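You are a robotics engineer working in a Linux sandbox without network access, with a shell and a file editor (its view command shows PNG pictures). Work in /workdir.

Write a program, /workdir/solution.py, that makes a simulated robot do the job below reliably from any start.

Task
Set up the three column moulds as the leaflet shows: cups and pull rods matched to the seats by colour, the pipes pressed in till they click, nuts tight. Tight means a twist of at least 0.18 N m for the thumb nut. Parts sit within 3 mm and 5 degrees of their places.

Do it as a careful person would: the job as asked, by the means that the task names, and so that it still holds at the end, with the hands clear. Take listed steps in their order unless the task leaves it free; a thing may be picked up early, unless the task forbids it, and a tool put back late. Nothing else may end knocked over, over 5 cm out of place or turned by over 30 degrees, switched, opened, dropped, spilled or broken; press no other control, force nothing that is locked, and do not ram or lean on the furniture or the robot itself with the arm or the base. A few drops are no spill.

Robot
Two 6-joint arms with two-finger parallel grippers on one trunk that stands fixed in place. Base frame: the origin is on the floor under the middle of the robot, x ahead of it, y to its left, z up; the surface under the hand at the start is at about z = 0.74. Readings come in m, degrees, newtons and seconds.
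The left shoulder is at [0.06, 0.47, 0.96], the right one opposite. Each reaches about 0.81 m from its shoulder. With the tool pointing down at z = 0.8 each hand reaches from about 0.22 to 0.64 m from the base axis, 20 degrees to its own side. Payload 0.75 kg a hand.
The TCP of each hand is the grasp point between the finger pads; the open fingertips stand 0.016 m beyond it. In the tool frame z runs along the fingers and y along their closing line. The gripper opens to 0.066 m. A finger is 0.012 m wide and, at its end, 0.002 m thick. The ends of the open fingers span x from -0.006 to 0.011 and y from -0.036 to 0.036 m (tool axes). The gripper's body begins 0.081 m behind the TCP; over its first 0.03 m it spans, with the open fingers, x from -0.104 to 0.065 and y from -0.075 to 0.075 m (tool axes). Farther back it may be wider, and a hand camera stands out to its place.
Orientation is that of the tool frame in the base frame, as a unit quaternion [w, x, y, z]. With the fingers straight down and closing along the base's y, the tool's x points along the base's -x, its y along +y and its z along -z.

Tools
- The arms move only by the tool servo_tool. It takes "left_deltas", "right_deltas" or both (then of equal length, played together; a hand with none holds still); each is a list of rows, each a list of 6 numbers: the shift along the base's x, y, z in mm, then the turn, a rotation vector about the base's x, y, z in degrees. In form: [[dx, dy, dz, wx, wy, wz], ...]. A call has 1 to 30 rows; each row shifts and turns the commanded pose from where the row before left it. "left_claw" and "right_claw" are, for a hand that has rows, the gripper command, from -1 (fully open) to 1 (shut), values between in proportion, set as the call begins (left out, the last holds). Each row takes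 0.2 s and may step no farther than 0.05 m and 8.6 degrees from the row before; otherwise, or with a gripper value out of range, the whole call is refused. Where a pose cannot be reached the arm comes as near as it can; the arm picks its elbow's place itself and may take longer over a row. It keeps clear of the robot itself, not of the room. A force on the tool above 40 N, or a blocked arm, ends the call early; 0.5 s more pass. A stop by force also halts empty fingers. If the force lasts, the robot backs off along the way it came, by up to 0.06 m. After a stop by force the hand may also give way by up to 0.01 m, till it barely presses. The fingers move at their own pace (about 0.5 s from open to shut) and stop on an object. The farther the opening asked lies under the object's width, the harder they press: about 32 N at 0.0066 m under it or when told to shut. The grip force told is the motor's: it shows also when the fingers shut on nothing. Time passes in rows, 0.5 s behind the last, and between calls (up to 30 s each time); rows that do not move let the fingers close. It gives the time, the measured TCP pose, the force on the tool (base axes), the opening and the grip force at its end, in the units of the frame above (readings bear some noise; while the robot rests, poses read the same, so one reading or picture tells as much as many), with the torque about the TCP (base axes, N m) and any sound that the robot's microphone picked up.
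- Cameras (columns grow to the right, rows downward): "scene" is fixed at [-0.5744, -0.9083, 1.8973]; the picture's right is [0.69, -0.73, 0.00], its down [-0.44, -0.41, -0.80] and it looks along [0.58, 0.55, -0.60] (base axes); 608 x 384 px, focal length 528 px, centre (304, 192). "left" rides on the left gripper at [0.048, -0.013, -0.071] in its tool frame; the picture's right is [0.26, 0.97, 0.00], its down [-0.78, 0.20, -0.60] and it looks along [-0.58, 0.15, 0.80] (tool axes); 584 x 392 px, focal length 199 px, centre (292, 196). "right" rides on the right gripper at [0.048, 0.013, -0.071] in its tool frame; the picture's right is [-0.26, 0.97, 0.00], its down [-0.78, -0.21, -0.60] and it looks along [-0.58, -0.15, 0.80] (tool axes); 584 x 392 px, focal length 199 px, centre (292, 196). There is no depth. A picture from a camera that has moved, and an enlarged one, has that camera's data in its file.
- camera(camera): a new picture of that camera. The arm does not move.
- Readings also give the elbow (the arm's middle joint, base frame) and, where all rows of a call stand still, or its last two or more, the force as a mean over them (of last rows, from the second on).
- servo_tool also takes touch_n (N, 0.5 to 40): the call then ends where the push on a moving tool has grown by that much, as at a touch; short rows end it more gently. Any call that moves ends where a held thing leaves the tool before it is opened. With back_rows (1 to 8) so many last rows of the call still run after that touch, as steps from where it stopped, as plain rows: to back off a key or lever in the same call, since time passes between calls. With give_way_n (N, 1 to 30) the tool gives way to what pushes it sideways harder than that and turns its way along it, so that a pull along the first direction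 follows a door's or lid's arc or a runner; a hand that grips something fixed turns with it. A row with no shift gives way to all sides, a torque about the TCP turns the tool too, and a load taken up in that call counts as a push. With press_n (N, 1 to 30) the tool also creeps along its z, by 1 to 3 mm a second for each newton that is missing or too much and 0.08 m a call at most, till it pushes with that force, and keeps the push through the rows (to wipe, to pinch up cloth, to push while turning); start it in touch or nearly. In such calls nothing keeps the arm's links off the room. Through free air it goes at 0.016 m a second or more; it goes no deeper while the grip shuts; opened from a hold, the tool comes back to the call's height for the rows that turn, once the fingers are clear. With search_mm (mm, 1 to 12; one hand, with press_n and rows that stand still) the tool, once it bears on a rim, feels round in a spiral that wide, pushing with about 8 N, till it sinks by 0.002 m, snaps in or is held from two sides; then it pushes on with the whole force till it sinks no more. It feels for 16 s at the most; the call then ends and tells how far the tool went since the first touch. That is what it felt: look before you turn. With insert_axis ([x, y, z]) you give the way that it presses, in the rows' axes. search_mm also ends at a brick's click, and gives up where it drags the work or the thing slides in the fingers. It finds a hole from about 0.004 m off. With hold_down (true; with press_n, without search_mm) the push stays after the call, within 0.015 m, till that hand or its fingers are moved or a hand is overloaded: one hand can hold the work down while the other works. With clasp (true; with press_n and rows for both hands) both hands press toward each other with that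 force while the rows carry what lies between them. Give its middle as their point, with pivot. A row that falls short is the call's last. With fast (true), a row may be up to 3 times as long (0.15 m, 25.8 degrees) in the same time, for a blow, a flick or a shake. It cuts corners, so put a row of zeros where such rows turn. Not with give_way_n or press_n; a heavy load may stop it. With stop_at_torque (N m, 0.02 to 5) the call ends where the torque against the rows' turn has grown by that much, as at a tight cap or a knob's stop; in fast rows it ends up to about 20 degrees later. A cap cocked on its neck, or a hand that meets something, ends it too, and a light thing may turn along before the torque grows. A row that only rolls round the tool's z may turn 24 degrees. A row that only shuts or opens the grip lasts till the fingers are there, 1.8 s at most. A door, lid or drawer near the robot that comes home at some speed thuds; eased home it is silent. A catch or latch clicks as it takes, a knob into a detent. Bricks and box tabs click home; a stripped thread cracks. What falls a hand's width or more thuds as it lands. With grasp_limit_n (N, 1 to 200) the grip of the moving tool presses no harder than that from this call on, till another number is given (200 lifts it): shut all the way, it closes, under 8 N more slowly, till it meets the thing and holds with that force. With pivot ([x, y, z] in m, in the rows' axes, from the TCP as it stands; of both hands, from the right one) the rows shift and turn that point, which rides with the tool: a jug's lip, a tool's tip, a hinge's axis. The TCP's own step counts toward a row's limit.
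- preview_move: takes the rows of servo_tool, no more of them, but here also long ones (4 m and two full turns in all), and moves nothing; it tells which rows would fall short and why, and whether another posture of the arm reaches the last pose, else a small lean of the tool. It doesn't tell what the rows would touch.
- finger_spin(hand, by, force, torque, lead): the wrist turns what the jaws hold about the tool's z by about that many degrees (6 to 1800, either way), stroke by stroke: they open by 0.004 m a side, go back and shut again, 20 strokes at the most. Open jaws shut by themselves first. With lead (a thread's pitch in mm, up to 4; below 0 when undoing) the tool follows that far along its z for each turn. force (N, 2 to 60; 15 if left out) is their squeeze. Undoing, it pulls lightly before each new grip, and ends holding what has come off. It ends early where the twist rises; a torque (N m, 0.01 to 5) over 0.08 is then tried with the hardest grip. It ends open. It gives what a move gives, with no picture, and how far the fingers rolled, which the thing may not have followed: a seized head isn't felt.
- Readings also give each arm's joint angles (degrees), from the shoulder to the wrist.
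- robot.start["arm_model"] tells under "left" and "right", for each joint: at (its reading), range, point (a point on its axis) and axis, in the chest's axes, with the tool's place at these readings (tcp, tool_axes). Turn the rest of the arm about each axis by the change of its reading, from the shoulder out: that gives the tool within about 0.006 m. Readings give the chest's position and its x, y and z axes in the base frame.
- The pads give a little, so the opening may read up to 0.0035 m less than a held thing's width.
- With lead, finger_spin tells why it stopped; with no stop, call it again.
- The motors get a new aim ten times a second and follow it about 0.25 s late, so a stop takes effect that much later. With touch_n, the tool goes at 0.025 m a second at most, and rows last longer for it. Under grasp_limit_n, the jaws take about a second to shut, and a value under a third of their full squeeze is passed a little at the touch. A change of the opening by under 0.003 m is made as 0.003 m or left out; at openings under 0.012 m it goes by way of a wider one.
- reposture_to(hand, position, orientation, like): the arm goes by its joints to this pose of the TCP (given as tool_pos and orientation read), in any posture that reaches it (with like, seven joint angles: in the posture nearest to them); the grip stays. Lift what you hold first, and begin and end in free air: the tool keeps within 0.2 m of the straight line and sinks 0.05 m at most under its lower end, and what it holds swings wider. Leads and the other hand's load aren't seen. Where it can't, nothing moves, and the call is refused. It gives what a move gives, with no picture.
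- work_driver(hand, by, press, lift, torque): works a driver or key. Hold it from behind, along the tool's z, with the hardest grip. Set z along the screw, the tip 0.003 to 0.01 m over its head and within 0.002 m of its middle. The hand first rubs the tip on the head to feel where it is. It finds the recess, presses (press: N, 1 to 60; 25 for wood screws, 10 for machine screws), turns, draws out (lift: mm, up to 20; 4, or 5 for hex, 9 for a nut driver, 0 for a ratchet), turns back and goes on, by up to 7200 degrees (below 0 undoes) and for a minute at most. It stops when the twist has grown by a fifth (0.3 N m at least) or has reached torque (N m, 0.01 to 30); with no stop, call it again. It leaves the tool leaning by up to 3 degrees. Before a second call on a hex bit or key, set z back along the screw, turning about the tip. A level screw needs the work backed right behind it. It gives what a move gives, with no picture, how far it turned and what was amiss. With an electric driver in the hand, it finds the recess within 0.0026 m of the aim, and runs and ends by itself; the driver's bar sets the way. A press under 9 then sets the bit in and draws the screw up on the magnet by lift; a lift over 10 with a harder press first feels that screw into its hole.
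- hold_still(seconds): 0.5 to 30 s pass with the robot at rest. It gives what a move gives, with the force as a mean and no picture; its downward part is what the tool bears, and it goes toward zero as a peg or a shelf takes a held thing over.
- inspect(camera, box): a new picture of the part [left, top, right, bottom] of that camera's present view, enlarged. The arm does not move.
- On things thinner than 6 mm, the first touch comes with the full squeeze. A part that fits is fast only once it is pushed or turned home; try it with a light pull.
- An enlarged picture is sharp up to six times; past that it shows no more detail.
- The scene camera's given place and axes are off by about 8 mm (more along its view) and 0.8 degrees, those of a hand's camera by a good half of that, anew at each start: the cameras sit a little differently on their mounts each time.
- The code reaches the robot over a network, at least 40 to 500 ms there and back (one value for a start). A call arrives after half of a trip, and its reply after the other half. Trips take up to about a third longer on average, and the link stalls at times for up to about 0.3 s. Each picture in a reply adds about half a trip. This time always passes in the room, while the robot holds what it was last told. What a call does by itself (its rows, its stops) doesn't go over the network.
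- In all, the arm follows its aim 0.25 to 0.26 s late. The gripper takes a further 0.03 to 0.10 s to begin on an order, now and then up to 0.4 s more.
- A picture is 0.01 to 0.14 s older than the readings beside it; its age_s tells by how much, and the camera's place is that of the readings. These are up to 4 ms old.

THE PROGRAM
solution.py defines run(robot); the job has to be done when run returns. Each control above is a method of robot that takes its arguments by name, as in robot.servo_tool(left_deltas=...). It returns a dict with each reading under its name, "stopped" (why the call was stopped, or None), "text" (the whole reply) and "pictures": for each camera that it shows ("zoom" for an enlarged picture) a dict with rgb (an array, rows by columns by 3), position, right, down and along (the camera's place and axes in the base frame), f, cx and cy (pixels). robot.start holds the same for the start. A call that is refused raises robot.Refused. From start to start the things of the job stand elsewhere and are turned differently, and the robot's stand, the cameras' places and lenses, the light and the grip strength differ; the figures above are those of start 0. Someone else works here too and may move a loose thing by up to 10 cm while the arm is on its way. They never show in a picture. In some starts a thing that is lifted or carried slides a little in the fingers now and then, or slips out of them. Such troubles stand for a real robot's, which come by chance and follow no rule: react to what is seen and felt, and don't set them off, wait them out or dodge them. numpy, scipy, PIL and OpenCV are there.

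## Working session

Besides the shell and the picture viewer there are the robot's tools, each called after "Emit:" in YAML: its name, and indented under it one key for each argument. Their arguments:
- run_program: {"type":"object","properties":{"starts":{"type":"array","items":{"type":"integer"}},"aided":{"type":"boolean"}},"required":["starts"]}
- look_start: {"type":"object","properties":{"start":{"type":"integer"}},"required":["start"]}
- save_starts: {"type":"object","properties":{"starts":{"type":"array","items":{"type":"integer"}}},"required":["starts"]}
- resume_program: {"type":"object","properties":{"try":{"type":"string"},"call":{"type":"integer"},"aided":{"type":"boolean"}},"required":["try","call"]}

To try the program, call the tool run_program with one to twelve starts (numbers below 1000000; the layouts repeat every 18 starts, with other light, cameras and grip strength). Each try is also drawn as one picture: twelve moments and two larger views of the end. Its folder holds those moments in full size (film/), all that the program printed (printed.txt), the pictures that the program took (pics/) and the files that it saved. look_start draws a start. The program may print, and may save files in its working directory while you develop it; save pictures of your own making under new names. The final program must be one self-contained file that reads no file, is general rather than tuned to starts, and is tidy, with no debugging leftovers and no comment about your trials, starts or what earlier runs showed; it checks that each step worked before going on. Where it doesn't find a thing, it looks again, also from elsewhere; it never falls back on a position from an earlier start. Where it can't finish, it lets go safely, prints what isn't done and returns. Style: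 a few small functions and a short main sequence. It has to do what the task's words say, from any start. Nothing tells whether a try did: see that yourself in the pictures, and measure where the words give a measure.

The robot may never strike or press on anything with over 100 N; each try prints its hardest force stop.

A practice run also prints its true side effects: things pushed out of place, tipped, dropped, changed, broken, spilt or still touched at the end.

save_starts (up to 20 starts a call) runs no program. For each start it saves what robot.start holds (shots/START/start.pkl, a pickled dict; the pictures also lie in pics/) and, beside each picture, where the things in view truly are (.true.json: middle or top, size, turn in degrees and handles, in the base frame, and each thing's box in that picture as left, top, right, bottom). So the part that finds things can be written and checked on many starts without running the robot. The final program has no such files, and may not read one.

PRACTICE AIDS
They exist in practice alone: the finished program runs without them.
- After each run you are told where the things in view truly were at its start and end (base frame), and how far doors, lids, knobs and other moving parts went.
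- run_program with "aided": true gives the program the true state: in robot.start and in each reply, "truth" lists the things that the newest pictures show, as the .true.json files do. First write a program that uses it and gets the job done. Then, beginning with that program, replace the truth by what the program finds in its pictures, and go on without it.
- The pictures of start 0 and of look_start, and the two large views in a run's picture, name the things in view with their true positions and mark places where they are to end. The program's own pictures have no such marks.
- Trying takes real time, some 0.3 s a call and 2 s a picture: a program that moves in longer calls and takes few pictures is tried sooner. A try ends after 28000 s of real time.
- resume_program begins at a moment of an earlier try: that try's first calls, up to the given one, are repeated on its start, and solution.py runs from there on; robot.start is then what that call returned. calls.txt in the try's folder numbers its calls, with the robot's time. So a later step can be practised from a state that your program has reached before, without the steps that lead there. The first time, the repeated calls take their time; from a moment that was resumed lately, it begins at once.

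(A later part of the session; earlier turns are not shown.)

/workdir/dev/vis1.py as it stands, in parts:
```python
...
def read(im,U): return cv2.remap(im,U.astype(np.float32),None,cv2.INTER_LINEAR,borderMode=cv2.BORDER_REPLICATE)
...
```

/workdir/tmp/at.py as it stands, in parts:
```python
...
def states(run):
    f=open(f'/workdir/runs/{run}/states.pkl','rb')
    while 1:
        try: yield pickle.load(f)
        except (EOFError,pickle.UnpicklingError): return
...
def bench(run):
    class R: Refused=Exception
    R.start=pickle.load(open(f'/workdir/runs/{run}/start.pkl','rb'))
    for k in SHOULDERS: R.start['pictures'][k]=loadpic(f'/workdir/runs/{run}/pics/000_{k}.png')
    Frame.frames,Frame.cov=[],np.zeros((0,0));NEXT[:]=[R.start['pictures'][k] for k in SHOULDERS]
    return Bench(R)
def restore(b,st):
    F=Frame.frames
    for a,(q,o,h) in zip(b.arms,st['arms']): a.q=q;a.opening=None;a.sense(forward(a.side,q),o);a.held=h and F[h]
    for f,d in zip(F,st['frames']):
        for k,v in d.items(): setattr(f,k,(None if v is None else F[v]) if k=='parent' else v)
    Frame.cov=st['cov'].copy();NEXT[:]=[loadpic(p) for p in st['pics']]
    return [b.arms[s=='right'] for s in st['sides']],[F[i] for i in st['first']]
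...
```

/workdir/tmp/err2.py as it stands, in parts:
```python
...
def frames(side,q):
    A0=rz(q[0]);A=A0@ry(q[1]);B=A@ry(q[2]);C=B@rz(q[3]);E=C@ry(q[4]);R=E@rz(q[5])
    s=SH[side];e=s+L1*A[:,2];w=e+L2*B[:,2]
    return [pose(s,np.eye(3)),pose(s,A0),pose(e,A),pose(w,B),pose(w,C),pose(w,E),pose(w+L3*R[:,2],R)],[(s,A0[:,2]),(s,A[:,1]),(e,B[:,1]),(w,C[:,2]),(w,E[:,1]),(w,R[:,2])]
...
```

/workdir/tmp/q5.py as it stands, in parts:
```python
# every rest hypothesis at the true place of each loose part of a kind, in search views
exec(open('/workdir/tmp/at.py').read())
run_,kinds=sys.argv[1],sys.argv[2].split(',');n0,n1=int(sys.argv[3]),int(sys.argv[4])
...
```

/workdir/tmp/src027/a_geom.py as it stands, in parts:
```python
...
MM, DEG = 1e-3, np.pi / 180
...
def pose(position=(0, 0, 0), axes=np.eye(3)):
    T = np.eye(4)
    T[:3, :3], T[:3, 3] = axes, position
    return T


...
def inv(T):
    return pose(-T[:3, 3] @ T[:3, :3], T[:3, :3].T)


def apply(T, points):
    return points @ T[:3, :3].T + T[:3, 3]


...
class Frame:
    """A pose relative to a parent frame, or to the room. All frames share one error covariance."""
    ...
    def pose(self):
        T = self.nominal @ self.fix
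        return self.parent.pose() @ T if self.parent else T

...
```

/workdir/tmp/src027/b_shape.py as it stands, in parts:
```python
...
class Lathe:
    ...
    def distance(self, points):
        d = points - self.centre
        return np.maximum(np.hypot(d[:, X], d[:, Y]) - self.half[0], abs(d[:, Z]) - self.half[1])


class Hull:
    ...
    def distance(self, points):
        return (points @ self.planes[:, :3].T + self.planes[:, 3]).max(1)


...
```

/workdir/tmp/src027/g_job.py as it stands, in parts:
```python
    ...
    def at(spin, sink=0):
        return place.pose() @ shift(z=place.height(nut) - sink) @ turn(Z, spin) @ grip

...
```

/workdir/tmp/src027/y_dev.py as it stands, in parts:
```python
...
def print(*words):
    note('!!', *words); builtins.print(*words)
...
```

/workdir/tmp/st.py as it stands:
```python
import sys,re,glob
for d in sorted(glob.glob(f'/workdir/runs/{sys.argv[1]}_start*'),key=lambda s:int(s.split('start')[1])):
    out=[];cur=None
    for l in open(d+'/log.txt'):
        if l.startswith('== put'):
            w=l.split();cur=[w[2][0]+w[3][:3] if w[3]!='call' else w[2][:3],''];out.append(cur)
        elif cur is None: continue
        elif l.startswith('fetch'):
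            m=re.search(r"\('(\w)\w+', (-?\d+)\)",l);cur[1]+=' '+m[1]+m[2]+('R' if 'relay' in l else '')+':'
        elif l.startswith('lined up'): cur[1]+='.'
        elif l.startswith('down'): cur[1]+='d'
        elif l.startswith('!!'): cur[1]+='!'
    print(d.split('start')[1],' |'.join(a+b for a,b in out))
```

```bash
cd /workdir; python3 tmp/st.py 027 | cut -c1-420; for s in 54 55 57 58 59 60 61 62 63 64 69 70; do echo "$s $(grep '== end' runs/027_start$s/log.txt) $(grep -c '^!! Trouble' runs/027_start$s/log.txt)"; done
```

```text
54 pcup r24:.d |ycup r12:.d |bcup r12:..d |pip l0R: r12:.d |pip l36:.d |pip l-72R: l24:.d |bra r12:..d |nut r0R: l12:.d |nut r0:.d |prod r48:.d |yrod r36:.d |brod r24:.d |col r36:..d |col l48:..d |col l36:..d!
55 pcup r24:.d |ycup r12:.d |bcup r12:.d |pip l12R: r12:.d |pip l12R: r12:.d |pip l36:.d |bra r12:..d |nut r0R: l24:.d |nut r0:.d |prod r36:!! r48:! r60:........! r36:.d |yrod r36:.d |brod r24:.d |col r36:..d |col l12R: r24:..d |col l48:..d!
57 pcup r12:.d |ycup r12:..d |bcup r12:.d |pip l24R: r0:.d |pip l12R: r12:.d |pip l36:.d |bra r12:...d |nut r36:.d |nut r0:.d |prod r36:.d |yrod r36:.d |brod r24:.d |col r36:..d |col r48:..d |col l48:..d!
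58 pcup r36:.d |ycup r24:.d |bcup r12:.d |pip l12R: r12:.d |pip l0R: r24:.d |pip l36:.d.d |bra r24:! r12:..d |nut l24:.d |nut r0:.d |prod r48:.d |yrod r36:...d |brod r24:.d |col l0R: r24:..d |col l48:..d |col l36:..d!
59 pcup l12:.d |ycup l24:.d |bcup r36:.d |pip l36:.d |pip l24:..d |pip l12:.d |bra r60:! r48:....d |nut l24:.d.d |nut r12:.d |prod r12R: l36:.d |yrod r60:.d |brod r48:.d |col l48:..d |col l36:..d |col l24:..d!
60 pcup r24:.d |ycup r12:.d |bcup r12:.d |pip l24R: r12:.d |pip l24R:! l12R: r24:.d |pip l48:.d |bra r12:..d |nut r0R: l36:.d |nut r0:.d |prod r48:.d |yrod r36:.d |brod r24:.d |col l12R: r24:! r12:..d |col l12R: r24:...d |col l48:..d!
61 pcup r24:.d |ycup r12:.d |bcup r12:.d |pip l24R: r0:.d |pip l12R: r12:.d |pip l-72R: r24:.d |bra r0:..d |nut l24:.d |nut r0:.d |prod r48:.d |yrod r36:.d |brod r24:.d |col r36:..d |col l12R: r24:..d |col l48:..d!
62 pcup l24:.d |ycup r24:.d |bcup r24:.d |pip l0R: r12:!! r36:! r36:! r48:! r-72R: r24:.d |pip l36:.d |pip l24:..d |bra r24:..d |nut l12:! l36:!! l24:.d |nut!!!!!!!!!!!
63 pcup r24:.d |ycup r12:.d |bcup r12:.d |pip l12R: r12:.d |pip l12R: r12:.d |pip l36:..d |bra r12:..d |nut r0R: l24:.d |nut r12:......d |prod r48:.d |yrod r36:.d |brod r24:..d |col r36:..d |col r48:..d |col l48:..d!
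64 pcup r12:.d |ycup r0:.d |bcup r12:.d |pip l24R: r0:.d |pip l12R: r12:.d |pip l48:.d |bra r0:...d |nut l36:.d |nut r0:.d |prod r36:.d |yrod r24:.d |brod r24:.d |col r36:..d |col l12R: r12:..d |col l48:..d!
69 pcup r24:!! r36:.d |ycup r12:.d |bcup r12:.d |pip l24R: r0:.d |pip l12R: r12:.d |pip l36:.d |bra r12:...d |nut r0R: l24:.d |nut r0:.d |prod r48:!!!!!!!!!!!!
70 pcup l12:.d |ycup l12:.d |bcup l24:.d |pip l36:..d |pip l24:.d |pip l12:.d |bra r60:..d |nut l12:.d |nut r12:...d |prod r24R: l24:.d |yrod r48:.d |brod r36:.d |col l48:! l48:..d |col l36:..d |col l12:..d!
54 == end call 865 t 1641 cpu 169 mem 313 0
55 == end call 1082 t 2133 cpu 317 mem 313 3
57 == end call 900 t 1872 cpu 177 mem 312 0
58 == end call 970 t 2073 cpu 163 mem 219 1
59 == end call 980 t 2076 cpu 178 mem 313 1
60 == end call 1006 t 2181 cpu 218 mem 312 2
61 == end call 984 t 1980 cpu 194 mem 281 0
62 == end call 1226 t 4088 cpu 2488 mem 327 15
63 == end call 993 t 1943 cpu 186 mem 380 0
64 == end call 905 t 1867 cpu 176 mem 313 0
69 == end call 1180 t 3081 cpu 1171 mem 277 10
70 == end call 909 t 1933 cpu 168 mem 313 1
```

```bash
cd /workdir; W=170 ./lg 027_start59 | awk '/== put_brace/{p=1} p{print; n++} n>60{exit}'
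```

```text
== put_brace brace call 240 t 445 cpu 65
fetch brace 13.48 ('right', 60) 
 #241 t450 L10, c: -1.0} [307.7 315. 1050.4] F [1.8, -2.3, 2.8] o 65.5 
 look #242 left bas:0.79/293(1.1) col:0.69/32(0.2) pip:0.69/45(0.3) col:0.67/72(0.2) cup:0.26/21(0.1)
 #243 t456 R19, c: -1.0} [398.6 -180.6 789.9] F [0.0, 2.0, 2.0] o 65.9 
 look #244 right bas:0.60/77(0.6) bra:0.81/330(1.2) rod:0.52/137(0.9) rod:0.50/118(0.7) rod:0.52/63(1.0)
 #245 t459 R10} [398.5 -186.2 773.1] F [-1.4, -3.0, 3.2] o 65.9 
 look #246 right bas:0.85/30(2.4) bra:0.75/338(0.4) rod:0.46/146(0.1) rod:0.48/121(0.3) rod:0.49/67(0.4)
 #247 t462 R8} [400. -185.4 774.4] F [-1.9, -3.1, 2.0] o 65.9 
 #248 t465 R10} [399.9 -184.3 758.8] F [-1.3, -1.3, 3.6] o 65.9 
 #249 t466 R3, c: 1.0} [399.7 -183.9 758.9] F [-1.12, -3.13, 2.68] o 57.2 
 #250 t468 R5} [400.3 -182.5 796.8] F [1.0, 3.3, -7.4] o 57.2 
in hand brace 57.2 28.5
 ~ brace tilt 0.6 true [486. -197. 786.] -179.0 1 err [3.8 -0.2 -0.6]
 #251 t475 R30} [517.9 -20.2 955.6] F [1.2, 0.1, 2.3] o 57.2 
 #252 t476 R1} [515.5 -25.2 918.2] F [1.0, 1.4, 2.2] o 57.2 
 look #254 right left bas:0.56/460(2.1) pip:0.59/116(0.3) pip:0.60/109(0.4) pip:0.63/129(0.4)
 look #256 right left bas:0.56/449(0.3) pip:0.55/110(0.2) pip:0.59/104(0.1) pip:0.65/122(0.1)
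!! Trouble: the brace cannot be made out in the fingers
 #257 t481 R5} [517.9 -25. 943.2] F [1.3, -0.1, -4.9] o 57.2 
 #258 t488 R30} [397. -179.2 798.8] F [1.2, 0.9, 1.3] o 57.2 
 look #260 right left bas:0.55/21+423(1.2) cup:0.64/78(0.3) pip:0.77/154(0.1) cup:0.53/27(0.2) bra:0.50/321+298(19.4)
 #261 t493 R14} [388.3 -181.9 769.3] F [-8.7, -5.7, 23.9] o 57.2 
 #262 t494 R11} [388.3 -180.7 770.4] F [-13.8, -12.8, 33.4] o 57.2 {'right hand out of reach, approached as far as the arm can': 'row 3 (row 3: joint 6 at its end (1 is a
lowered brace -3.0 [1.7 8.2 16.4]
 #263 t496 R3, c: -1.0} [388.3 -180.7 770.5] F [-14.6, -12.69, 32.24] o 65.9 
 #264 t499 R12} [394. -174.8 816.3] F [2.0, 2.9, -6.3] o 65.9 
 look #266 right left bas:0.50/192+436(0.4) cup:0.72/40+80(0.7) pip:0.80/104(0.1) cup:0.59/26+33(0.3) bra:0.78/317+380(20.7)
released brace 0.78 [-8.4 18. 4.4 4.7 -0.4 10.1]
 ~ brace tilt 4.7 true [477. -181. 754.] -168.0 5 err [1.9 -0.3 1.4]
fetch brace 18.8 ('right', 48) 
 #267 t502 R3, c: -1.0} [392. -183.9 809.3] F [-1.2, 0.0, -4.3] o 65.9 
 look #268 right bas:0.75/102(0.5) bra:0.77/330(0.4) rod:0.65/109(0.4) nut:0.87/38(0.4) rod:0.57/72(0.2) rod:0.52/84(0.3)
 #269 t506 R11} [391.6 -182.9 784.2] F [-2.7, -2.6, 3.6] o 65.9 
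 look #270 right bas:0.96/50(0.8) bra:0.73/344(0.5) rod:0.48/80(0.2) nut:0.87/60(0.4) rod:0.51/69(0.2) rod:0.42/93(0.2)
 #271 t509 R11} [394.1 -183.3 763.3] F [-2.5, -3.5, 3.1] o 65.9 
 #272 t512 R7} [394.2 -182.9 762.3] F [-0.6, -0.7, 3.5] o 65.9 
 #273 t514 R7} [394.2 -183.4 762. ] F [-0.8, -1.1, 2.9] o 65.9 
 #274 t516 R7} [392.9 -182.3 762.2] F [-1.5, -2.0, 2.3] o 65.9 
 #275 t518 R7} [393.6 -183.4 762.5] F [-1.4, -1.1, 3.1] o 65.9 
 #276 t519 R3, c: 1.0} [393.5 -183.5 762.2] F [-1.3, -0.46, 3.84] o 57.2 
 #277 t521 R5} [394.4 -182. 797.5] F [2.7, 2.3, -5.7] o 57.2 
in hand brace 57.2 28.8
 ~ brace tilt 5.8 true [477. -180. 788.] -168.0 5 err [0.4 0.2 2.6]
 #278 t528 R28} [515. -19.9 921.9] F [1.1, 1.3, 2.6] o 57.2 
 look #280 right left bas:0.55/457(0.1) pip:0.63/112(0.1) pip:0.62/107(0.1) pip:0.62/125(0.1) bra:0.71/340+558(5.1)
tops [-0.3 -1.8 0.2 0.5 -0.4 0.1]
 #281 t533 R11} [510.2 -18.5 908. ] F [9.1, 5.7, -2.8] o 57.2 
 look #283 right left bas:0.54/462(0.0) pip:0.72/82(0.1) pip:0.69/69(0.1) pip:0.86/95(0.4) bra:0.76/341+566(0.6)
tops [-0.3 -1.7 0. 0.5 -0.5 0. ]
 #284 t536 R7} [509.7 -18.7 907.8] F [9.6, 6.7, -2.9] o 57.2 
 #285 t538 R8} [509.2 -16.4 910.8] F [4.1, 2.9, -2.9] o 57.2 
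 #286 t541 R9} [509.7 -16.4 908.7] F [-0.2, -1.3, -2.4] o 57.2 
lined up brace [0.2 0.2 -0.1 0.1 0.1 179.9] [0. 0.]
 ~ brace tilt 7.9 true [522. 54. 902.] -94.0 8 err [0.4 2. 1.4]
 #287 t544 R10} [508.6 -15.7 901.3] F [-0.2, -0.3, 2.3] o 57.2 
rolling (2.5, -2, 8) 0.67
 #288 t546 R9} [510.6 -14.7 900.7] F [-8.6, -6.5, 2.4] o 57.2 
rolling (-1, -5, 8) 0.35
 #289 t549 R12} [514.5 -14.8 899.7] F [-5.6, -3.5, 5.1] o 57.2 
rolling (0, -9, 0) 0.47
```

```bash
cd /workdir; ./vw 027_start59 253 254 255 256 259 260; cat tmp/at.py | head -40; cat tmp/snap.py | head -40
```

```text
# loads recorded states into the present code
import sys,json,pickle,time,os,glob
os.makedirs('/workdir/tmp/at',exist_ok=True);os.chdir('/workdir/tmp/at');exec(open('/workdir/solution.py').read())
from PIL import Image
np.set_printoptions(suppress=True,linewidth=200,precision=1)
def note(*w): pass
Bench.look=_look
def loadpic(p):
    d=json.load(open(p[:-4]+'.json')); d={k:np.array(v) if isinstance(v,list) else v for k,v in d.items()}; d['rgb']=np.array(Image.open(p).convert('RGB')); return d
def states(run):
    f=open(f'/workdir/runs/{run}/states.pkl','rb')
    while 1:
        try: yield pickle.load(f)
        except (EOFError,pickle.UnpicklingError): return
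NEXT=[]
def photo(self,points=None):
    p=NEXT.pop(0);self.sense(camera_pose(p)@inv(self.camera.nominal),self.opening);return p
Arm.photograph=photo
def bench(run):
    class R: Refused=Exception
    R.start=pickle.load(open(f'/workdir/runs/{run}/start.pkl','rb'))
    for k in SHOULDERS: R.start['pictures'][k]=loadpic(f'/workdir/runs/{run}/pics/000_{k}.png')
    Frame.frames,Frame.cov=[],np.zeros((0,0));NEXT[:]=[R.start['pictures'][k] for k in SHOULDERS]
    return Bench(R)
def restore(b,st):
    F=Frame.frames
    for a,(q,o,h) in zip(b.arms,st['arms']): a.q=q;a.opening=None;a.sense(forward(a.side,q),o);a.held=h and F[h]
    for f,d in zip(F,st['frames']):
        for k,v in d.items(): setattr(f,k,(None if v is None else F[v]) if k=='parent' else v)
    Frame.cov=st['cov'].copy();NEXT[:]=[loadpic(p) for p in st['pics']]
    return [b.arms[s=='right'] for s in st['sides']],[F[i] for i in st['first']]
def relook(b,st):
    arms,first=restore(b,st);return b.look(arms,first,None,st['others'])
def tr(part,st):
    L=[t for t in st['truth'] or [] if part.kind in t['name'].split()[-1] and (part.colour not in SEAT_X or part.colour in t['name'])]
    return min(L,key=lambda t:norm(t['centre']-part.middle())) if L else None
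def err(b,part,st):
    t,tb=tr(part,st),tr(b.base,st)
    return (np.array(t['centre'])-tb['centre']-part.middle()+b.base.middle())/MM if t and tb else np.full(3,np.nan)
def draw(views,fits,path,k=2):
# replays a run with its own solution.py; writes states.pkl: the estimator's state before every look
import sys,os,json,glob,pickle,tempfile
run_=sys.argv[1]; D=f'/workdir/runs/{run_}'
src=open(D+'/solution.py').read()
os.chdir(tempfile.mkdtemp(suffix='_'+run_)); exec(src)
from PIL import Image
def loadpic(p):
    d=json.load(open(p[:-4]+'.json')); d={k:np.array(v) if isinstance(v,list) else v for k,v in d.items()}; d['rgb']=np.array(Image.open(p).convert('RGB')); d['path']=p; return d
CALLS=[];f=open(D+'/calls.pkl','rb')
while 1:
    try:CALLS.append(pickle.load(f))
    except EOFError:break
PICS=sorted((p for p in glob.glob(D+'/pics/*.png') if int(os.path.basename(p).split('_')[0])>0),key=lambda p:int(os.path.basename(p).split('_')[0]))
class Replay:
    Refused=RuntimeError
    def __init__(s):
        s.start=pickle.load(open(D+'/start.pkl','rb'))
        for k in ('left','right'): s.start['pictures'][k]=loadpic(D+f'/pics/000_{k}.png')
        s.i=0;s.p=0
    def __getattr__(s,name):
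        def call(**k):
            c=CALLS[s.i];s.i+=1
            assert c['name']==name,(c['n'],name)
            if name=='servo_tool':
                key=[x for x in k if x.endswith('deltas')][0]
                assert abs(np.sum(k[key],0)-np.sum(c['k'][key],0)).max()<.3,('diverged',c['n'])
            r=dict(c['r'])
            if name in('camera','inspect'): r['pictures']={k['camera'] if name=='camera' else 'zoom':loadpic(PICS[s.p])};s.p+=1
            return r
        return call
cv2.imwrite=lambda *a:0;builtins.print,_p=(lambda *a,**k:0),builtins.print
OUT=open(D+'/states.pkl','wb');_l=Bench.look;RP=Replay()
def look(self,arms,first=(),points=None,others=0):
    F=Frame.frames;ix=lambda f:f and F.index(f);p0=RP.p;fr=sys._getframe(1);who=[]
    while fr and len(who)<4: who.append(fr.f_code.co_name);fr=fr.f_back
    st=dict(frames=[dict(parent=ix(f.parent),nominal=f.nominal,fix=f.fix,**({k:getattr(f,k) for k in('known','give','upset','home')}|dict(place=bool(f.place)) if isinstance(f,Part) else {})) for f in F],
            cov=Frame.cov.copy(),arms=[(a.q,a.opening,ix(a.held)) for a in self.arms],sides=[a.side for a in arms],first=[ix(p) for p in first],others=others,who=who)
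    out=_l(self,arms,first,points,others)
    st.update(n=SPY.n,pics=PICS[p0:RP.p],truth=SPY.truth,fits={ix(p):(f.quality,f.count) for p,f in out[1].items()});pickle.dump(st,OUT)
    return out
```

View /workdir/tmp/a.png

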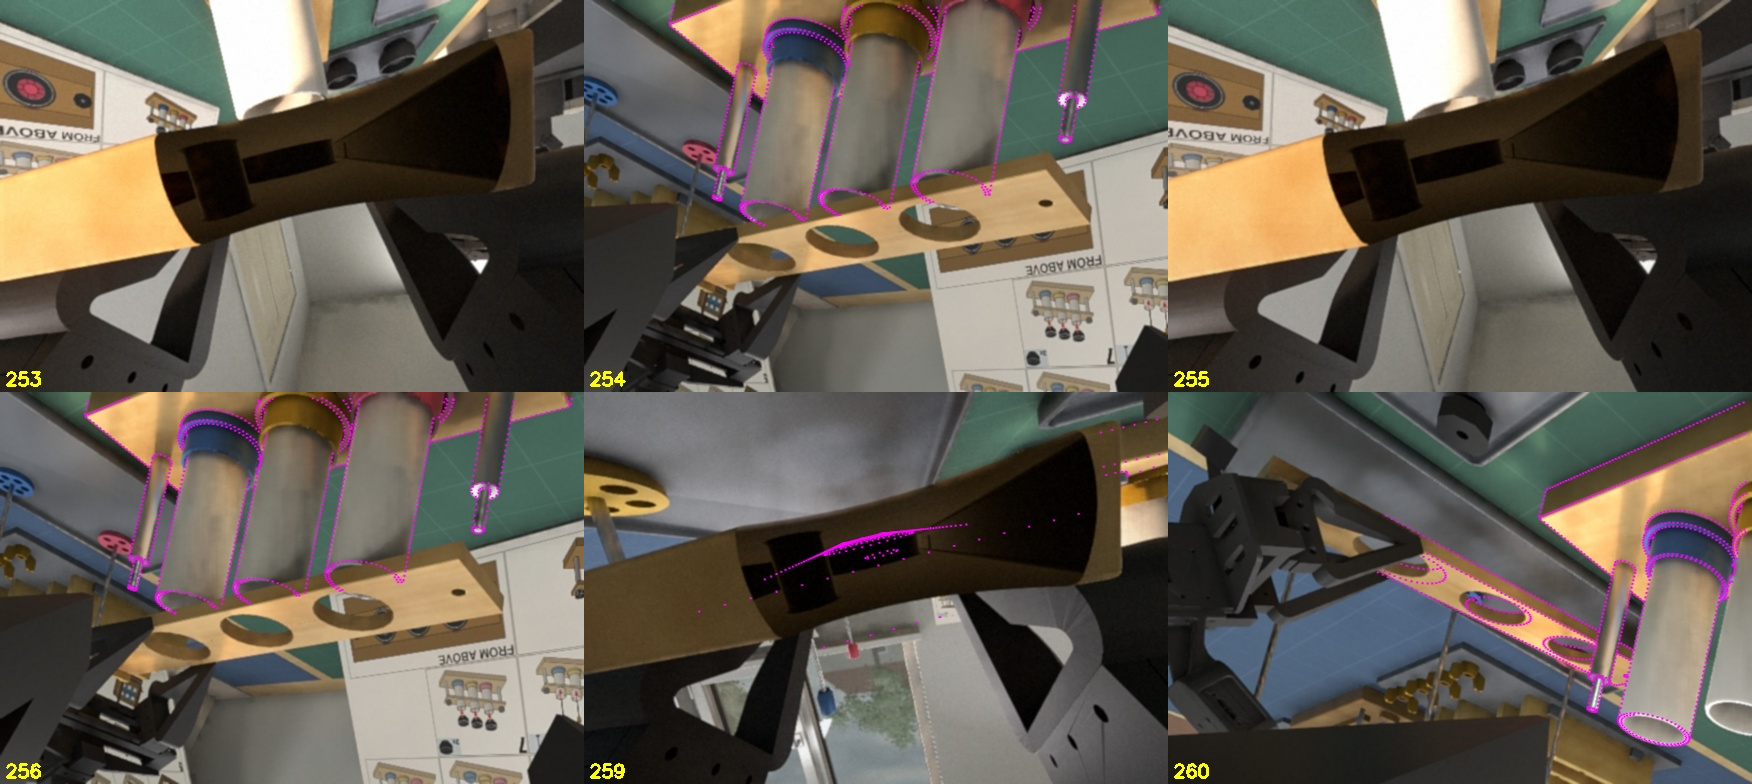

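```bash
cd /workdir; grep -H '^fetch brace' runs/02[357]_start*/log.txt | sed 's/runs.//;s/.log.txt//' | grep -E "48|60|72" | head -30; W=150 ./lg 027_start70 | awk '/== put_brace/{p=1} /== put_nut/{exit} p{print}' | grep -v '^ #' | head -40;  W=150 ./lg 027_start59 | awk '/== put_brace/{p=1} /== put_nut/{exit} p{print}' | grep -v '^ #' | tail -36
```

```text
023_start1:fetch brace 3.72 ('right', -12) 
023_start16:fetch brace 13.4 ('right', 60) 
025_start48:fetch brace 1.67 ('right', 0) 
025_start48:fetch brace 1.51 ('right', 0) 
027_start59:fetch brace 13.48 ('right', 60) 
027_start59:fetch brace 18.8 ('right', 48) 
027_start60:fetch brace 7.83 ('right', 12) 
027_start69:fetch brace 1.72 ('right', 12) 
027_start70:fetch brace 13.4 ('right', 60) 
== put_brace brace call 222 t 407 cpu 56
fetch brace 13.4 ('right', 60) 
 look #224 left bas:0.75/285(0.6) col:0.69/72(0.2) pip:0.32/46(0.3) cup:0.57/23(0.1) col:0.68/68(0.2)
 look #226 right bas:0.60/136(4.5) bra:0.78/332(1.5) rod:0.56/127(0.5) nut:0.66/18(0.4) rod:0.52/116(0.9) rod:0.52/79(0.6)
 look #228 right bas:0.54/86(0.7) bra:0.75/344(0.2) rod:0.53/128(0.1) nut:0.71/15(0.1) rod:0.51/116(0.2) rod:0.38/76(0.2)
in hand brace 57.2 27.1
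 ~ brace tilt 0.5 true [496. -193. 786.] -178.0 1 err [-0.6 0.2 1.1]
 look #238 right left bas:0.65/30+343(0.4) pip:0.75/80(0.2) pip:0.54/63+73(0.6) pip:0.48/111(0.4) bra:0.75/24+611(0.9)
tops [-0.3 0.1 0.8 0.3 -0.8 -0.4]
 look #241 right left bas:0.64/54+327(0.1) pip:0.66/56(0.1) pip:0.53/31+35(0.4) pip:0.31/91(0.1) bra:0.79/24+617(0.1)
tops [-0.3 0.1 0.7 0.4 -0.7 -0.4]
lined up brace [-0.5 0.4 4.4 0.9 1.2 179.7] [0. 0.]
 ~ brace tilt 7.2 true [498. 56. 906.] -88.0 7 err [-0.7 1.6 0.9]
rolling (2.5, -2, 8) -3.98
rolling (-1, -5, 8) -8.04
rolling (0, -9, 0) -12.16
rolling (0, -12, 0) -13.62
 look #255 right left bas:0.69/75+474(0.3) pip:0.73/120(0.3) pip:0.58/19+109(0.4) pip:0.58/150(0.2) bra:0.72/24+448(0.5)
lined up brace [-0.4 -0.9 0.8 -0.3 0.2 179.6] [0. 0.]
 ~ brace tilt 0.2 true [500. 56. 878.] -88.0 0 err [-1.1 1.5 1.2]
lowered brace 14.0 [-0. 1.1 21.8]
lowered brace 9.0 [1.9 2.3 23. ]
sought [0.1 -2.6 4. ] stopped in row 2 (right hand): it sank and bears again, or is held from two sides; the commanded pose is now the measured one
lowered brace 6.0 [0. -2. 3.7]
lowered brace -4.0 [0.5 -0.8 4.4]
 look #269 right left bas:0.52/109+513(1.0) pip:0.76/125(0.2) pip:0.60/45+91(0.6) pip:0.60/155(0.2) bra:0.54/93+358(5.1)
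down brace [-0.4 -0. 0.3 -0.1 -1. 179.4]
 ~ brace tilt 0.6 true [501. 54. 850.] -88.0 0 err [0.1 0.4 0.2]
 look #273 right left bas:0.53/18+576(0.3) pip:0.82/123(0.1) pip:0.74/149(0.2) pip:0.49/43+108(0.3) bra:0.69/95+413(0.4)
released brace 0.69 [-0.3 0.4 0. -0. -0.7 179.5]
 ~ brace tilt 0.4 true [501. 54. 850.] -88.0 0 err [-0.4 0.6 0.5]
tops [-0.3 -1.7 0. 0.5 -0.5 0. ]
lined up brace [0.2 0.2 -0.1 0.1 0.1 179.9] [0. 0.]
 ~ brace tilt 7.9 true [522. 54. 902.] -94.0 8 err [0.4 2. 1.4]
rolling (2.5, -2, 8) 0.67
rolling (-1, -5, 8) 0.35
rolling (0, -9, 0) 0.47
rolling (0, -12, 0) 0.54
 look #294 right left bas:0.58/462(0.1) pip:0.77/80(0.5) pip:0.75/69(0.6) pip:0.86/94(0.3) bra:0.77/340+577(1.2)
tops [-0.2 -1.4 -0.5 0.2 -0.5 0.6]
lined up brace [-0.3 0.3 -0.4 0.8 1.2 -179.9] [-0.5 0.5]
 ~ brace tilt 8.8 true [522. 55. 901.] -94.0 9 err [0.1 2.3 0.7]
rolling (2.5, -2, 8) 2.18
rolling (-1, -5, 8) 0.79
rolling (0, -9, 0) 0.0
rolling (0, -12, 0) 0.6
 look #309 right left bas:0.54/452(0.2) pip:0.77/78(0.1) pip:0.79/58(0.1) pip:0.84/92(0.3) bra:0.77/337+574(1.2)
tops [-0.3 -1.2 -0.6 0.2 -0.6 0.7]
lined up brace [1.1 0.2 0.3 0.1 -0.1 179.9] [0.1 -1.4]
 ~ brace tilt 8.1 true [522. 53. 902.] -94.0 8 err [0.2 1.8 1.1]
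rolling (2.5, -2, 8) 2.01
rolling (-1, -5, 8) -4.04
rolling (0, -9, 0) -9.1
rolling (0, -12, 0) -8.84
 look #319 right left bas:0.57/589(0.1) pip:0.70/31+130(0.9) pip:0.82/31+141(0.2) pip:0.56/71+119(0.5) bra:0.65/144+406(0.1)
lined up brace [-0.2 0. 0.6 0.5 0.3 -180. ] [0. 0.]
 ~ brace tilt 0.3 true [525. 52. 877.] -95.0 0 err [0. 0.1 0.4]
lowered brace 14.0 [0.7 -0.5 21.1]
sought [-0.2 -0.6 0.9] stopped in row 2 (right hand): it sank and bears again, or is held from two sides; the commanded pose is now the measured one
lowered brace 6.0 [-0.3 -1.6 0.9]
lowered brace -4.0 [1.1 -1.2 0.1]
 look #325 right left bas:0.56/603(0.0) pip:0.76/129(0.1) pip:0.77/142(0.3) pip:0.36/50+103(0.1) bra:0.66/100+319(1.4)
down brace [-0.1 0.9 -0.3 0. -0.3 179.7]
 ~ brace tilt 0.2 true [526. 52. 850.] -95.0 0 err [0.2 0.3 0.8]
 look #330 right left bas:0.62/60+615(0.6) pip:0.70/42+128(0.2) pip:0.76/42+139(0.2) pip:0.52/116+115(0.4) bra:0.74/138+400(0.8)
released brace 0.74 [-0.6 0.3 0.1 0.1 -0.1 179.8]
 ~ brace tilt 0.1 true [526. 52. 850.] -95.0 0 err [0.6 -0.3 0.4]
```

```bash
cd /workdir; W=150 ./lg 027_start63 | awk '/== put_nut/{c++} c==2{print}' | grep -v '^ #' | head -70
```

```text
== put_nut nut call 555 t 1078 cpu 97
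fetch nut 2.23 ('right', 12) 
 look #557 left bas:0.75/239(0.4) nut:0.84/43(0.1) col:0.86/21(0.1) pip:0.31/39(0.1) col:0.69/73(0.0)
 look #559 right nut:0.86/66(0.4)
 look #561 right nut:0.76/65(0.2)
in hand nut 25.8 32.8
 ~ nut tilt 14.1 true [305. -214. 783.] 83.0 13 err [-1.1 3.8 -0.3]
 look #569 right left bas:0.63/191+120(0.2) bra:0.57/101+371(0.2) pip:0.62/199(0.3) cup:0.49/29+65(0.2) nut:0.63/119+40(1.4)
 look #572 right left bas:0.61/160+119(0.2) bra:0.54/97+375(0.3) pip:0.68/200(0.2) cup:0.52/28+61(0.0) nut:0.64/107+59(0.1)
lined up nut [-0.3 0.1 3.2 0.2 -0.6 -45.3] [0. 0.]
 ~ nut tilt 0.6 true [526. -238. 884.] -73.0 1 err [-1.6 0.4 0.8]
lowered nut 2.0 [4.5 3.4 11.2]
rubbed 2.0 [4. 3.1 11.4]
rubbed 3.0 [4.4 3.3 11.4]
rubbed 4.0 [5.1 4.2 11.7]
rubbed 5.5 [3.8 2.8 11.4]
 look #582 right left bas:0.59/156+117(0.1) bra:0.51/98+369(0.3) pip:0.67/199(0.1) cup:0.49/28+57(0.1) nut:0.64/107+59(0.2)
lined up nut [-0.1 -0.5 2.3 -0. -0.7 -45. ] [-0.5 0.5]
 ~ nut tilt 0.7 true [526. -238. 883.] -73.0 1 err [-1. 0.5 0.6]
lowered nut 2.0 [4.8 3.2 11.5]
rubbed 2.0 [5.1 3.5 11.8]
rubbed 3.0 [4.7 3.9 11.9]
rubbed 4.0 [3.5 3.2 11.9]
rubbed 5.5 [3.8 4.2 11.8]
 look #592 right left bas:0.61/157+121(0.1) bra:0.54/98+373(0.3) pip:0.64/197(0.1) cup:0.49/23+62(0.1) nut:0.66/107+59(0.1)
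lined up nut [1.9 -0. 2.6 -0.2 -0.9 -44.9] [0.1 -1.4]
 ~ nut tilt 0.9 true [527. -240. 883.] -73.0 1 err [-0.4 0.5 0.3]
lowered nut 2.0 [4.4 0.6 11.6]
rubbed 2.0 [4.2 1.7 11.7]
rubbed 3.0 [4.6 2.6 11.9]
rubbed 4.0 [4.1 3.1 11.8]
rubbed 5.5 [4. 3.6 11.7]
 look #607 right left bas:0.59/166+123(0.5) bra:0.52/101+372(0.2) pip:0.70/201(0.0) cup:0.49/27+61(0.1) nut:0.64/107+60(0.0)
lined up nut [-1. 0.6 0.6 0.1 -0.4 -45.1] [0.9 1.1]
 ~ nut tilt 0.4 true [527. -238. 881.] -73.0 1 err [-1.2 -0.3 0.3]
lowered nut 2.0 [5.8 3.2 11.5]
rubbed 2.0 [3.6 2.3 11.6]
rubbed 3.0 [4. 2.7 11.7]
rubbed 4.0 [4.9 3.3 11.7]
rubbed 5.5 [4.4 -0.5 10.7]
 look #616 right left bas:0.64/153+122(0.4) bra:0.52/96+371(0.2) pip:0.64/200(0.1) cup:0.52/28+61(0.0) nut:0.65/107+59(0.2)
lined up nut [0.6 -1.3 3.2 0. -0.5 -44.7] [-1.4 -0.2]
 ~ nut tilt 0.6 true [526. -239. 884.] -72.0 1 err [-0.5 1.1 0.6]
lowered nut 2.0 [3.4 1.9 11.4]
rubbed 2.0 [3.8 2.3 11.7]
rubbed 3.0 [3.8 2.8 11.5]
rubbed 4.0 [4.9 3.9 11.7]
rubbed 5.5 [4. 3.4 11.4]
 look #625 right left bas:0.64/163+120(0.2) bra:0.51/100+371(0.2) pip:0.68/201(0.1) cup:0.49/25+61(0.0) nut:0.66/107+59(0.1)
lined up nut [0.2 1.4 1.9 0. -0.5 -45.2] [1.2 -0.8]
 ~ nut tilt 0.6 true [528. -239. 883.] -73.0 1 err [-2.2 0. 0.9]
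lowered nut 2.0 [5.8 1.1 11.6]
rubbed 2.0 [4.2 1.5 11.8]
rubbed 3.0 [4.2 2.1 11.7]
rubbed 4.0 [5.4 2. 11.9]
rubbed 5.5 [3. -0.9 5.6]
 look #633 right left bas:0.60/153+118(1.3) bra:0.53/86+363(0.2) pip:0.65/197(0.0) cup:0.38/31+112(0.2) nut:0.62/107+56(0.6)
down nut [0.3 0.3 6.2 1.4 -0. -45.1]
 ~ nut tilt 1.4 true [529. -240. 870.] -72.0 0 err [-2. -0.1 -0.9]
 look #637 right left bas:0.60/191+122(0.1) bra:0.56/160+367(0.2) pip:0.65/40+198(0.2) cup:0.41/27+107(0.0) nut:0.74/105+92(0.4)
released nut 0.74 [0.2 0.2 6.2 0.2 0.1 -44.7]
 ~ nut tilt 0.1 true [529. -240. 870.] -72.0 0 err [-2. -0.1 0.1]
strokes -2.83 right 0.0 180.0
 look #639 right bas:0.68/100(0.4) nut:0.72/55(0.4) pip:0.77/58(0.2) bra:0.60/129(0.2) pip:0.60/50(0.2)
 look #641 right bas:0.78/102(0.2) nut:0.71/65(0.3) pip:0.71/63(0.1) bra:0.61/132(0.1) pip:0.59/53(0.1)
turned 0 0 6.33 -0.12 25.8 [-1.8 2.3 -0.1 0.8 -0.7 -0.6]
turned 1 0 5.83 -0.13 25.8 [-2.8 0.4 0.6 0.7 -0.6 -0.6]
 look #659 right left bas:0.61/155+110(0.9) bra:0.56/104+366(0.4) pip:0.61/69+201(0.1) cup:0.52/77(0.1) nut:0.70/106+78(0.2)
nut at [0.2 0.1 5.1 0. -0. -44.4]
 ~ nut tilt 0.1 true [528. -240. 869.] -72.0 0 err [-1.4 -0.1 0.2]
```

```bash
cd /workdir; for s in 54 55 57 58 59 60 61 62 63 64 69 70; do echo "== $s"; W=150 ./lg 027_start$s | grep -E '^(lowered nut|rubbed|down nut)' | sed -E 's/lowered nut/L/;s/rubbed/R/;s/down nut.*/DOWN/' | tr '\n' ' ' | cut -c1-700; echo; done; (timeout 200 python3 tmp/snap.py 027_start59 > /dev/null 2>&1 &) 
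```

```text
== 54
L -3.0 [1.3 2.4 1.3] L 2.0 [1. -0.9 10.8] R 2.0 [0.6 0.3 6.3] DOWN L 2.0 [0.3 0.5 6.2] DOWN 

== 55
L -3.0 [3.5 1.2 0.2] L 2.0 [0.7 0.6 7. ] DOWN L 2.0 [0.4 -0.4 6. ] DOWN 

== 57
L 2.0 [0.1 0.4 6.2] DOWN L 2.0 [3.3 -0. 11.7] R 2.0 [3.6 0.3 11.9] R 3.0 [3.3 0.8 11.9] R 4.0 [-0.1 0. 6.1] DOWN 

== 58
L 2.0 [3.8 -2.8 11.7] R 2.0 [2.2 -2. 12.2] R 3.0 [2.7 -2.2 12. ] R 4.0 [2.1 -0.8 6.2] DOWN L 2.0 [0.5 -0.8 6. ] DOWN 

== 59
L 2.0 [3.6 -2.8 11.8] R 2.0 [0.3 -1.5 7.4] DOWN L 2.0 [1.4 -0.3 6.3] DOWN L 2.0 [-0.4 0. 6. ] DOWN 

== 60
L -3.0 [2.4 -0.2 -0.2] L 2.0 [2. -1.6 10.9] R 2.0 [0.3 -0.8 5.8] DOWN L 2.0 [0.7 0.3 6.1] DOWN 

== 61
L 2.0 [0.4 -0.2 6.2] DOWN L 2.0 [0.3 0.7 10.5] R 2.0 [-0.3 0.1 6.5] DOWN 

== 62
L 2.0 [0.2 -0.9 9.1] DOWN 

== 63
L -3.0 [1.7 0.5 -0.3] L 2.0 [2.1 -1.2 11.3] R 2.0 [1. -0.7 10.8] R 3.0 [1.3 0.1 5.9] DOWN L 2.0 [4.5 3.4 11.2] R 2.0 [4. 3.1 11.4] R 3.0 [4.4 3.3 11.4] R 4.0 [5.1 4.2 11.7] R 5.5 [3.8 2.8 11.4] L 2.0 [4.8 3.2 11.5] R 2.0 [5.1 3.5 11.8] R 3.0 [4.7 3.9 11.9] R 4.0 [3.5 3.2 11.9] R 5.5 [3.8 4.2 11.8] L 2.0 [4.4 0.6 11.6] R 2.0 [4.2 1.7 11.7] R 3.0 [4.6 2.6 11.9] R 4.0 [4.1 3.1 11.8] R 5.5 [4. 3.6 11.7] L 2.0 [5.8 3.2 11.5] R 2.0 [3.6 2.3 11.6] R 3.0 [4. 2.7 11.7] R 4.0 [4.9 3.3 11.7] R 5.5 [4.4 -0.5 10.7] L 2.0 [3.4 1.9 11.4] R 2.0 [3.8 2.3 11.7] R 3.0 [3.8 2.8 11.5] R 4.0 [4.9 3.9 11.7] R 5.5 [4. 3.4 11.4] L 2.0 [5.8 1.1 11.6] R 2.0 [4.2 1.5 11.8] R 3.0 [4.2 2.1 11.7] R 4.0 [5.4 2. 11.9] R 5.5

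== 64
L 2.0 [0.1 -0.2 6.1] DOWN L 2.0 [0.1 -0.4 6. ] DOWN 

== 69
L -3.0 [1.2 1. 0.1] L 2.0 [0.7 -0.3 6.3] DOWN L 2.0 [0. 0.3 6.1] DOWN 

== 70
L 2.0 [0.3 0. 6.5] DOWN L 2.0 [1.8 2.2 11.6] R 2.0 [1.5 2.1 11.7] R 3.0 [1.4 2.8 11.9] R 4.0 [2.1 3.8 11.8] R 5.5 [1.6 4. 11.9] L 2.0 [2.5 3.3 11.6] R 2.0 [1.5 3.6 11.7] R 3.0 [1.5 4. 11.8] R 4.0 [1.3 3.5 11.8] R 5.5 [1.9 4.3 11.8] L 2.0 [1.2 -0.2 10.2] R 2.0 [0.8 -0.8 5.9] DOWN 
```

```bash
cd /workdir; W=170 ./lg 027_start63 | awk '/== put_nut/{c++} c==2{print}' | sed -n '16,42p'
```

```text
 #567 t1106 R25} [524.4 -239.7 913.7] F [-7.8, -4.3, 0.4] o 25.8 
 look #569 right left bas:0.63/191+120(0.2) bra:0.57/101+371(0.2) pip:0.62/199(0.3) cup:0.49/29+65(0.2) nut:0.63/119+40(1.4)
 #570 t1111 R10} [529.1 -236. 899.2] F [-7.9, -4.0, 0.4] o 25.8 
 look #572 right left bas:0.61/160+119(0.2) bra:0.54/97+375(0.3) pip:0.68/200(0.2) cup:0.52/28+61(0.0) nut:0.64/107+59(0.1)
 #573 t1114 R7} [529.1 -235.2 899.7] F [-4.6, -2.4, 0.1] o 25.8 
 #574 t1116 R5} [528.7 -236. 900.8] F [-6.8, -4.8, -0.7] o 25.8 
lined up nut [-0.3 0.1 3.2 0.2 -0.6 -45.3] [0. 0.]
 ~ nut tilt 0.6 true [526. -238. 884.] -73.0 1 err [-1.6 0.4 0.8]
 #575 t1119 R11} [532.7 -233.1 892.4] F [0.8, 0.5, 9.7] o 25.8 
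lowered nut 2.0 [4.5 3.4 11.2]
 #576 t1122 R13} [531.8 -233.5 892.6] F [-4.8, -3.2, 5.8] o 25.8 
rubbed 2.0 [4. 3.1 11.4]
 #577 t1125 R13} [531.9 -233.5 892.6] F [-8.8, -4.8, 6.8] o 25.8 
rubbed 3.0 [4.4 3.3 11.4]
 #578 t1128 R13} [532.2 -232.8 892.9] F [-8.3, -4.0, 5.9] o 25.8 
rubbed 4.0 [5.1 4.2 11.7]
 #579 t1132 R13} [530.8 -234.3 892.6] F [-12.3, -6.3, 8.0] o 25.8 
rubbed 5.5 [3.8 2.8 11.4]
 #580 t1134 R10} [528.3 -235.4 899. ] F [-7.3, -4.3, -0.8] o 25.8 
 look #582 right left bas:0.59/156+117(0.1) bra:0.51/98+369(0.3) pip:0.67/199(0.1) cup:0.49/28+57(0.1) nut:0.64/107+59(0.2)
 #583 t1138 R6} [527.9 -237. 899.4] F [-7.6, -3.5, -0.8] o 25.8 
 #584 t1140 R6} [528.3 -236.1 899.6] F [-5.3, -2.6, -0.1] o 25.8 
lined up nut [-0.1 -0.5 2.3 -0. -0.7 -45. ] [-0.5 0.5]
 ~ nut tilt 0.7 true [526. -238. 883.] -73.0 1 err [-1. 0.5 0.6]
 #585 t1142 R11} [533.1 -233.2 892.4] F [2.3, 0.8, 11.3] o 25.8 
lowered nut 2.0 [4.8 3.2 11.5]
 #586 t1146 R13} [532.9 -233.2 892.7] F [-3.2, -2.4, 6.2] o 25.8 
```

```bash
cd /workdir; env | grep -i -E "omp|blas|thread"; sleep 100; ./build y_dev.py; cat > tmp/q6.py <<'E'
exec(open('/workdir/tmp/at.py').read())
run=sys.argv[1]; b=bench(run)
for st in states(run):
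    if 240<st['n']<335:
        arms,first=restore(b,st)
        d=[round(float(b.brace.solids[0].distance(apply(inv(b.brace.pose()),a.camera.pose()[None,:3,3]))[0]/MM),1) for a in b.arms]
        print(st['n'],st['who'][:3],d,apply(inv(b.brace.pose()),b.arms[1].camera.pose()[:3,3])/MM,st['fits'].get(Frame.frames.index(b.brace)))
    if st['n']>335: break
E
python3 tmp/q6.py 027_start59 2>&1 | tail -30
```

```text
242 ['park', 'travel', 'travel'] [550.8, 314.4] [-239.3  -74.6  324.4] None
244 ['approach', 'pick', 'fetch'] [550.9, 33.7] [-167.2   17.2   43.7] (np.float64(0.812441873516366), 331)
246 ['approach', 'pick', 'fetch'] [551.9, 17.8] [-167.8   12.3   26.3] (np.float64(0.7473049386970639), 338)
254 ['watch', 'sight', 'take_to'] [278.0, 16.6] [-166.6   14.6   10.4] (0.0, 820)
256 ['watch', 'sight', 'take_to'] [280.5, 16.6] [-166.6   14.6   10.4] (0.0, 814)
260 ['watch', 'set_down', 'empty'] [543.6, 16.6] [-166.6   14.6   10.4] (np.float64(0.5002625271447411), 545)
266 ['watch', 'confirm', 'release'] [556.2, 41.9] [-168.8   11.2   51.9] (np.float64(0.7817641273788047), 696)
268 ['approach', 'pick', 'fetch'] [588.5, 66.0] [-165.2   18.1   76. ] (np.float64(0.7662433544969127), 330)
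270 ['approach', 'pick', 'fetch'] [588.6, 42.4] [-164.9   16.8   52.4] (np.float64(0.7326306411909236), 345)
280 ['watch', 'sight', 'take_to'] [280.5, 20.0] [-164.3   14.6   30. ] (np.float64(0.7140432035311427), 923)
283 ['watch', 'sight', 'hover'] [249.8, 14.7] [-163.5   15.5   24.7] (np.float64(0.760388823380034), 923)
294 ['watch', 'sight', 'hover'] [246.2, 14.7] [-163.3   15.3   24.7] (np.float64(0.7674684932537611), 923)
309 ['watch', 'sight', 'hover'] [246.2, 13.6] [-163.6   15.3   23.2] (np.float64(0.7652064167983132), 923)
319 ['watch', 'sight', 'hover'] [280.9, 14.0] [-164.    15.2   21.5] (np.float64(0.650466414939975), 555)
325 ['watch', 'sight', 'enter'] [286.8, 14.0] [-164.    15.2   21.1] (np.float64(0.658951893769546), 417)
330 ['watch', 'confirm', 'release'] [282.9, 38.1] [-164.5   18.5   48.1] (np.float64(0.7368654482794603), 543)
332 ['park', 'travel', 'travel'] [281.7, 219.7] [-347.8  248.7  220.4] None
334 ['approach', 'pick', 'fetch'] [145.4, 219.2] [-346.9  248.2  220.7] None
```

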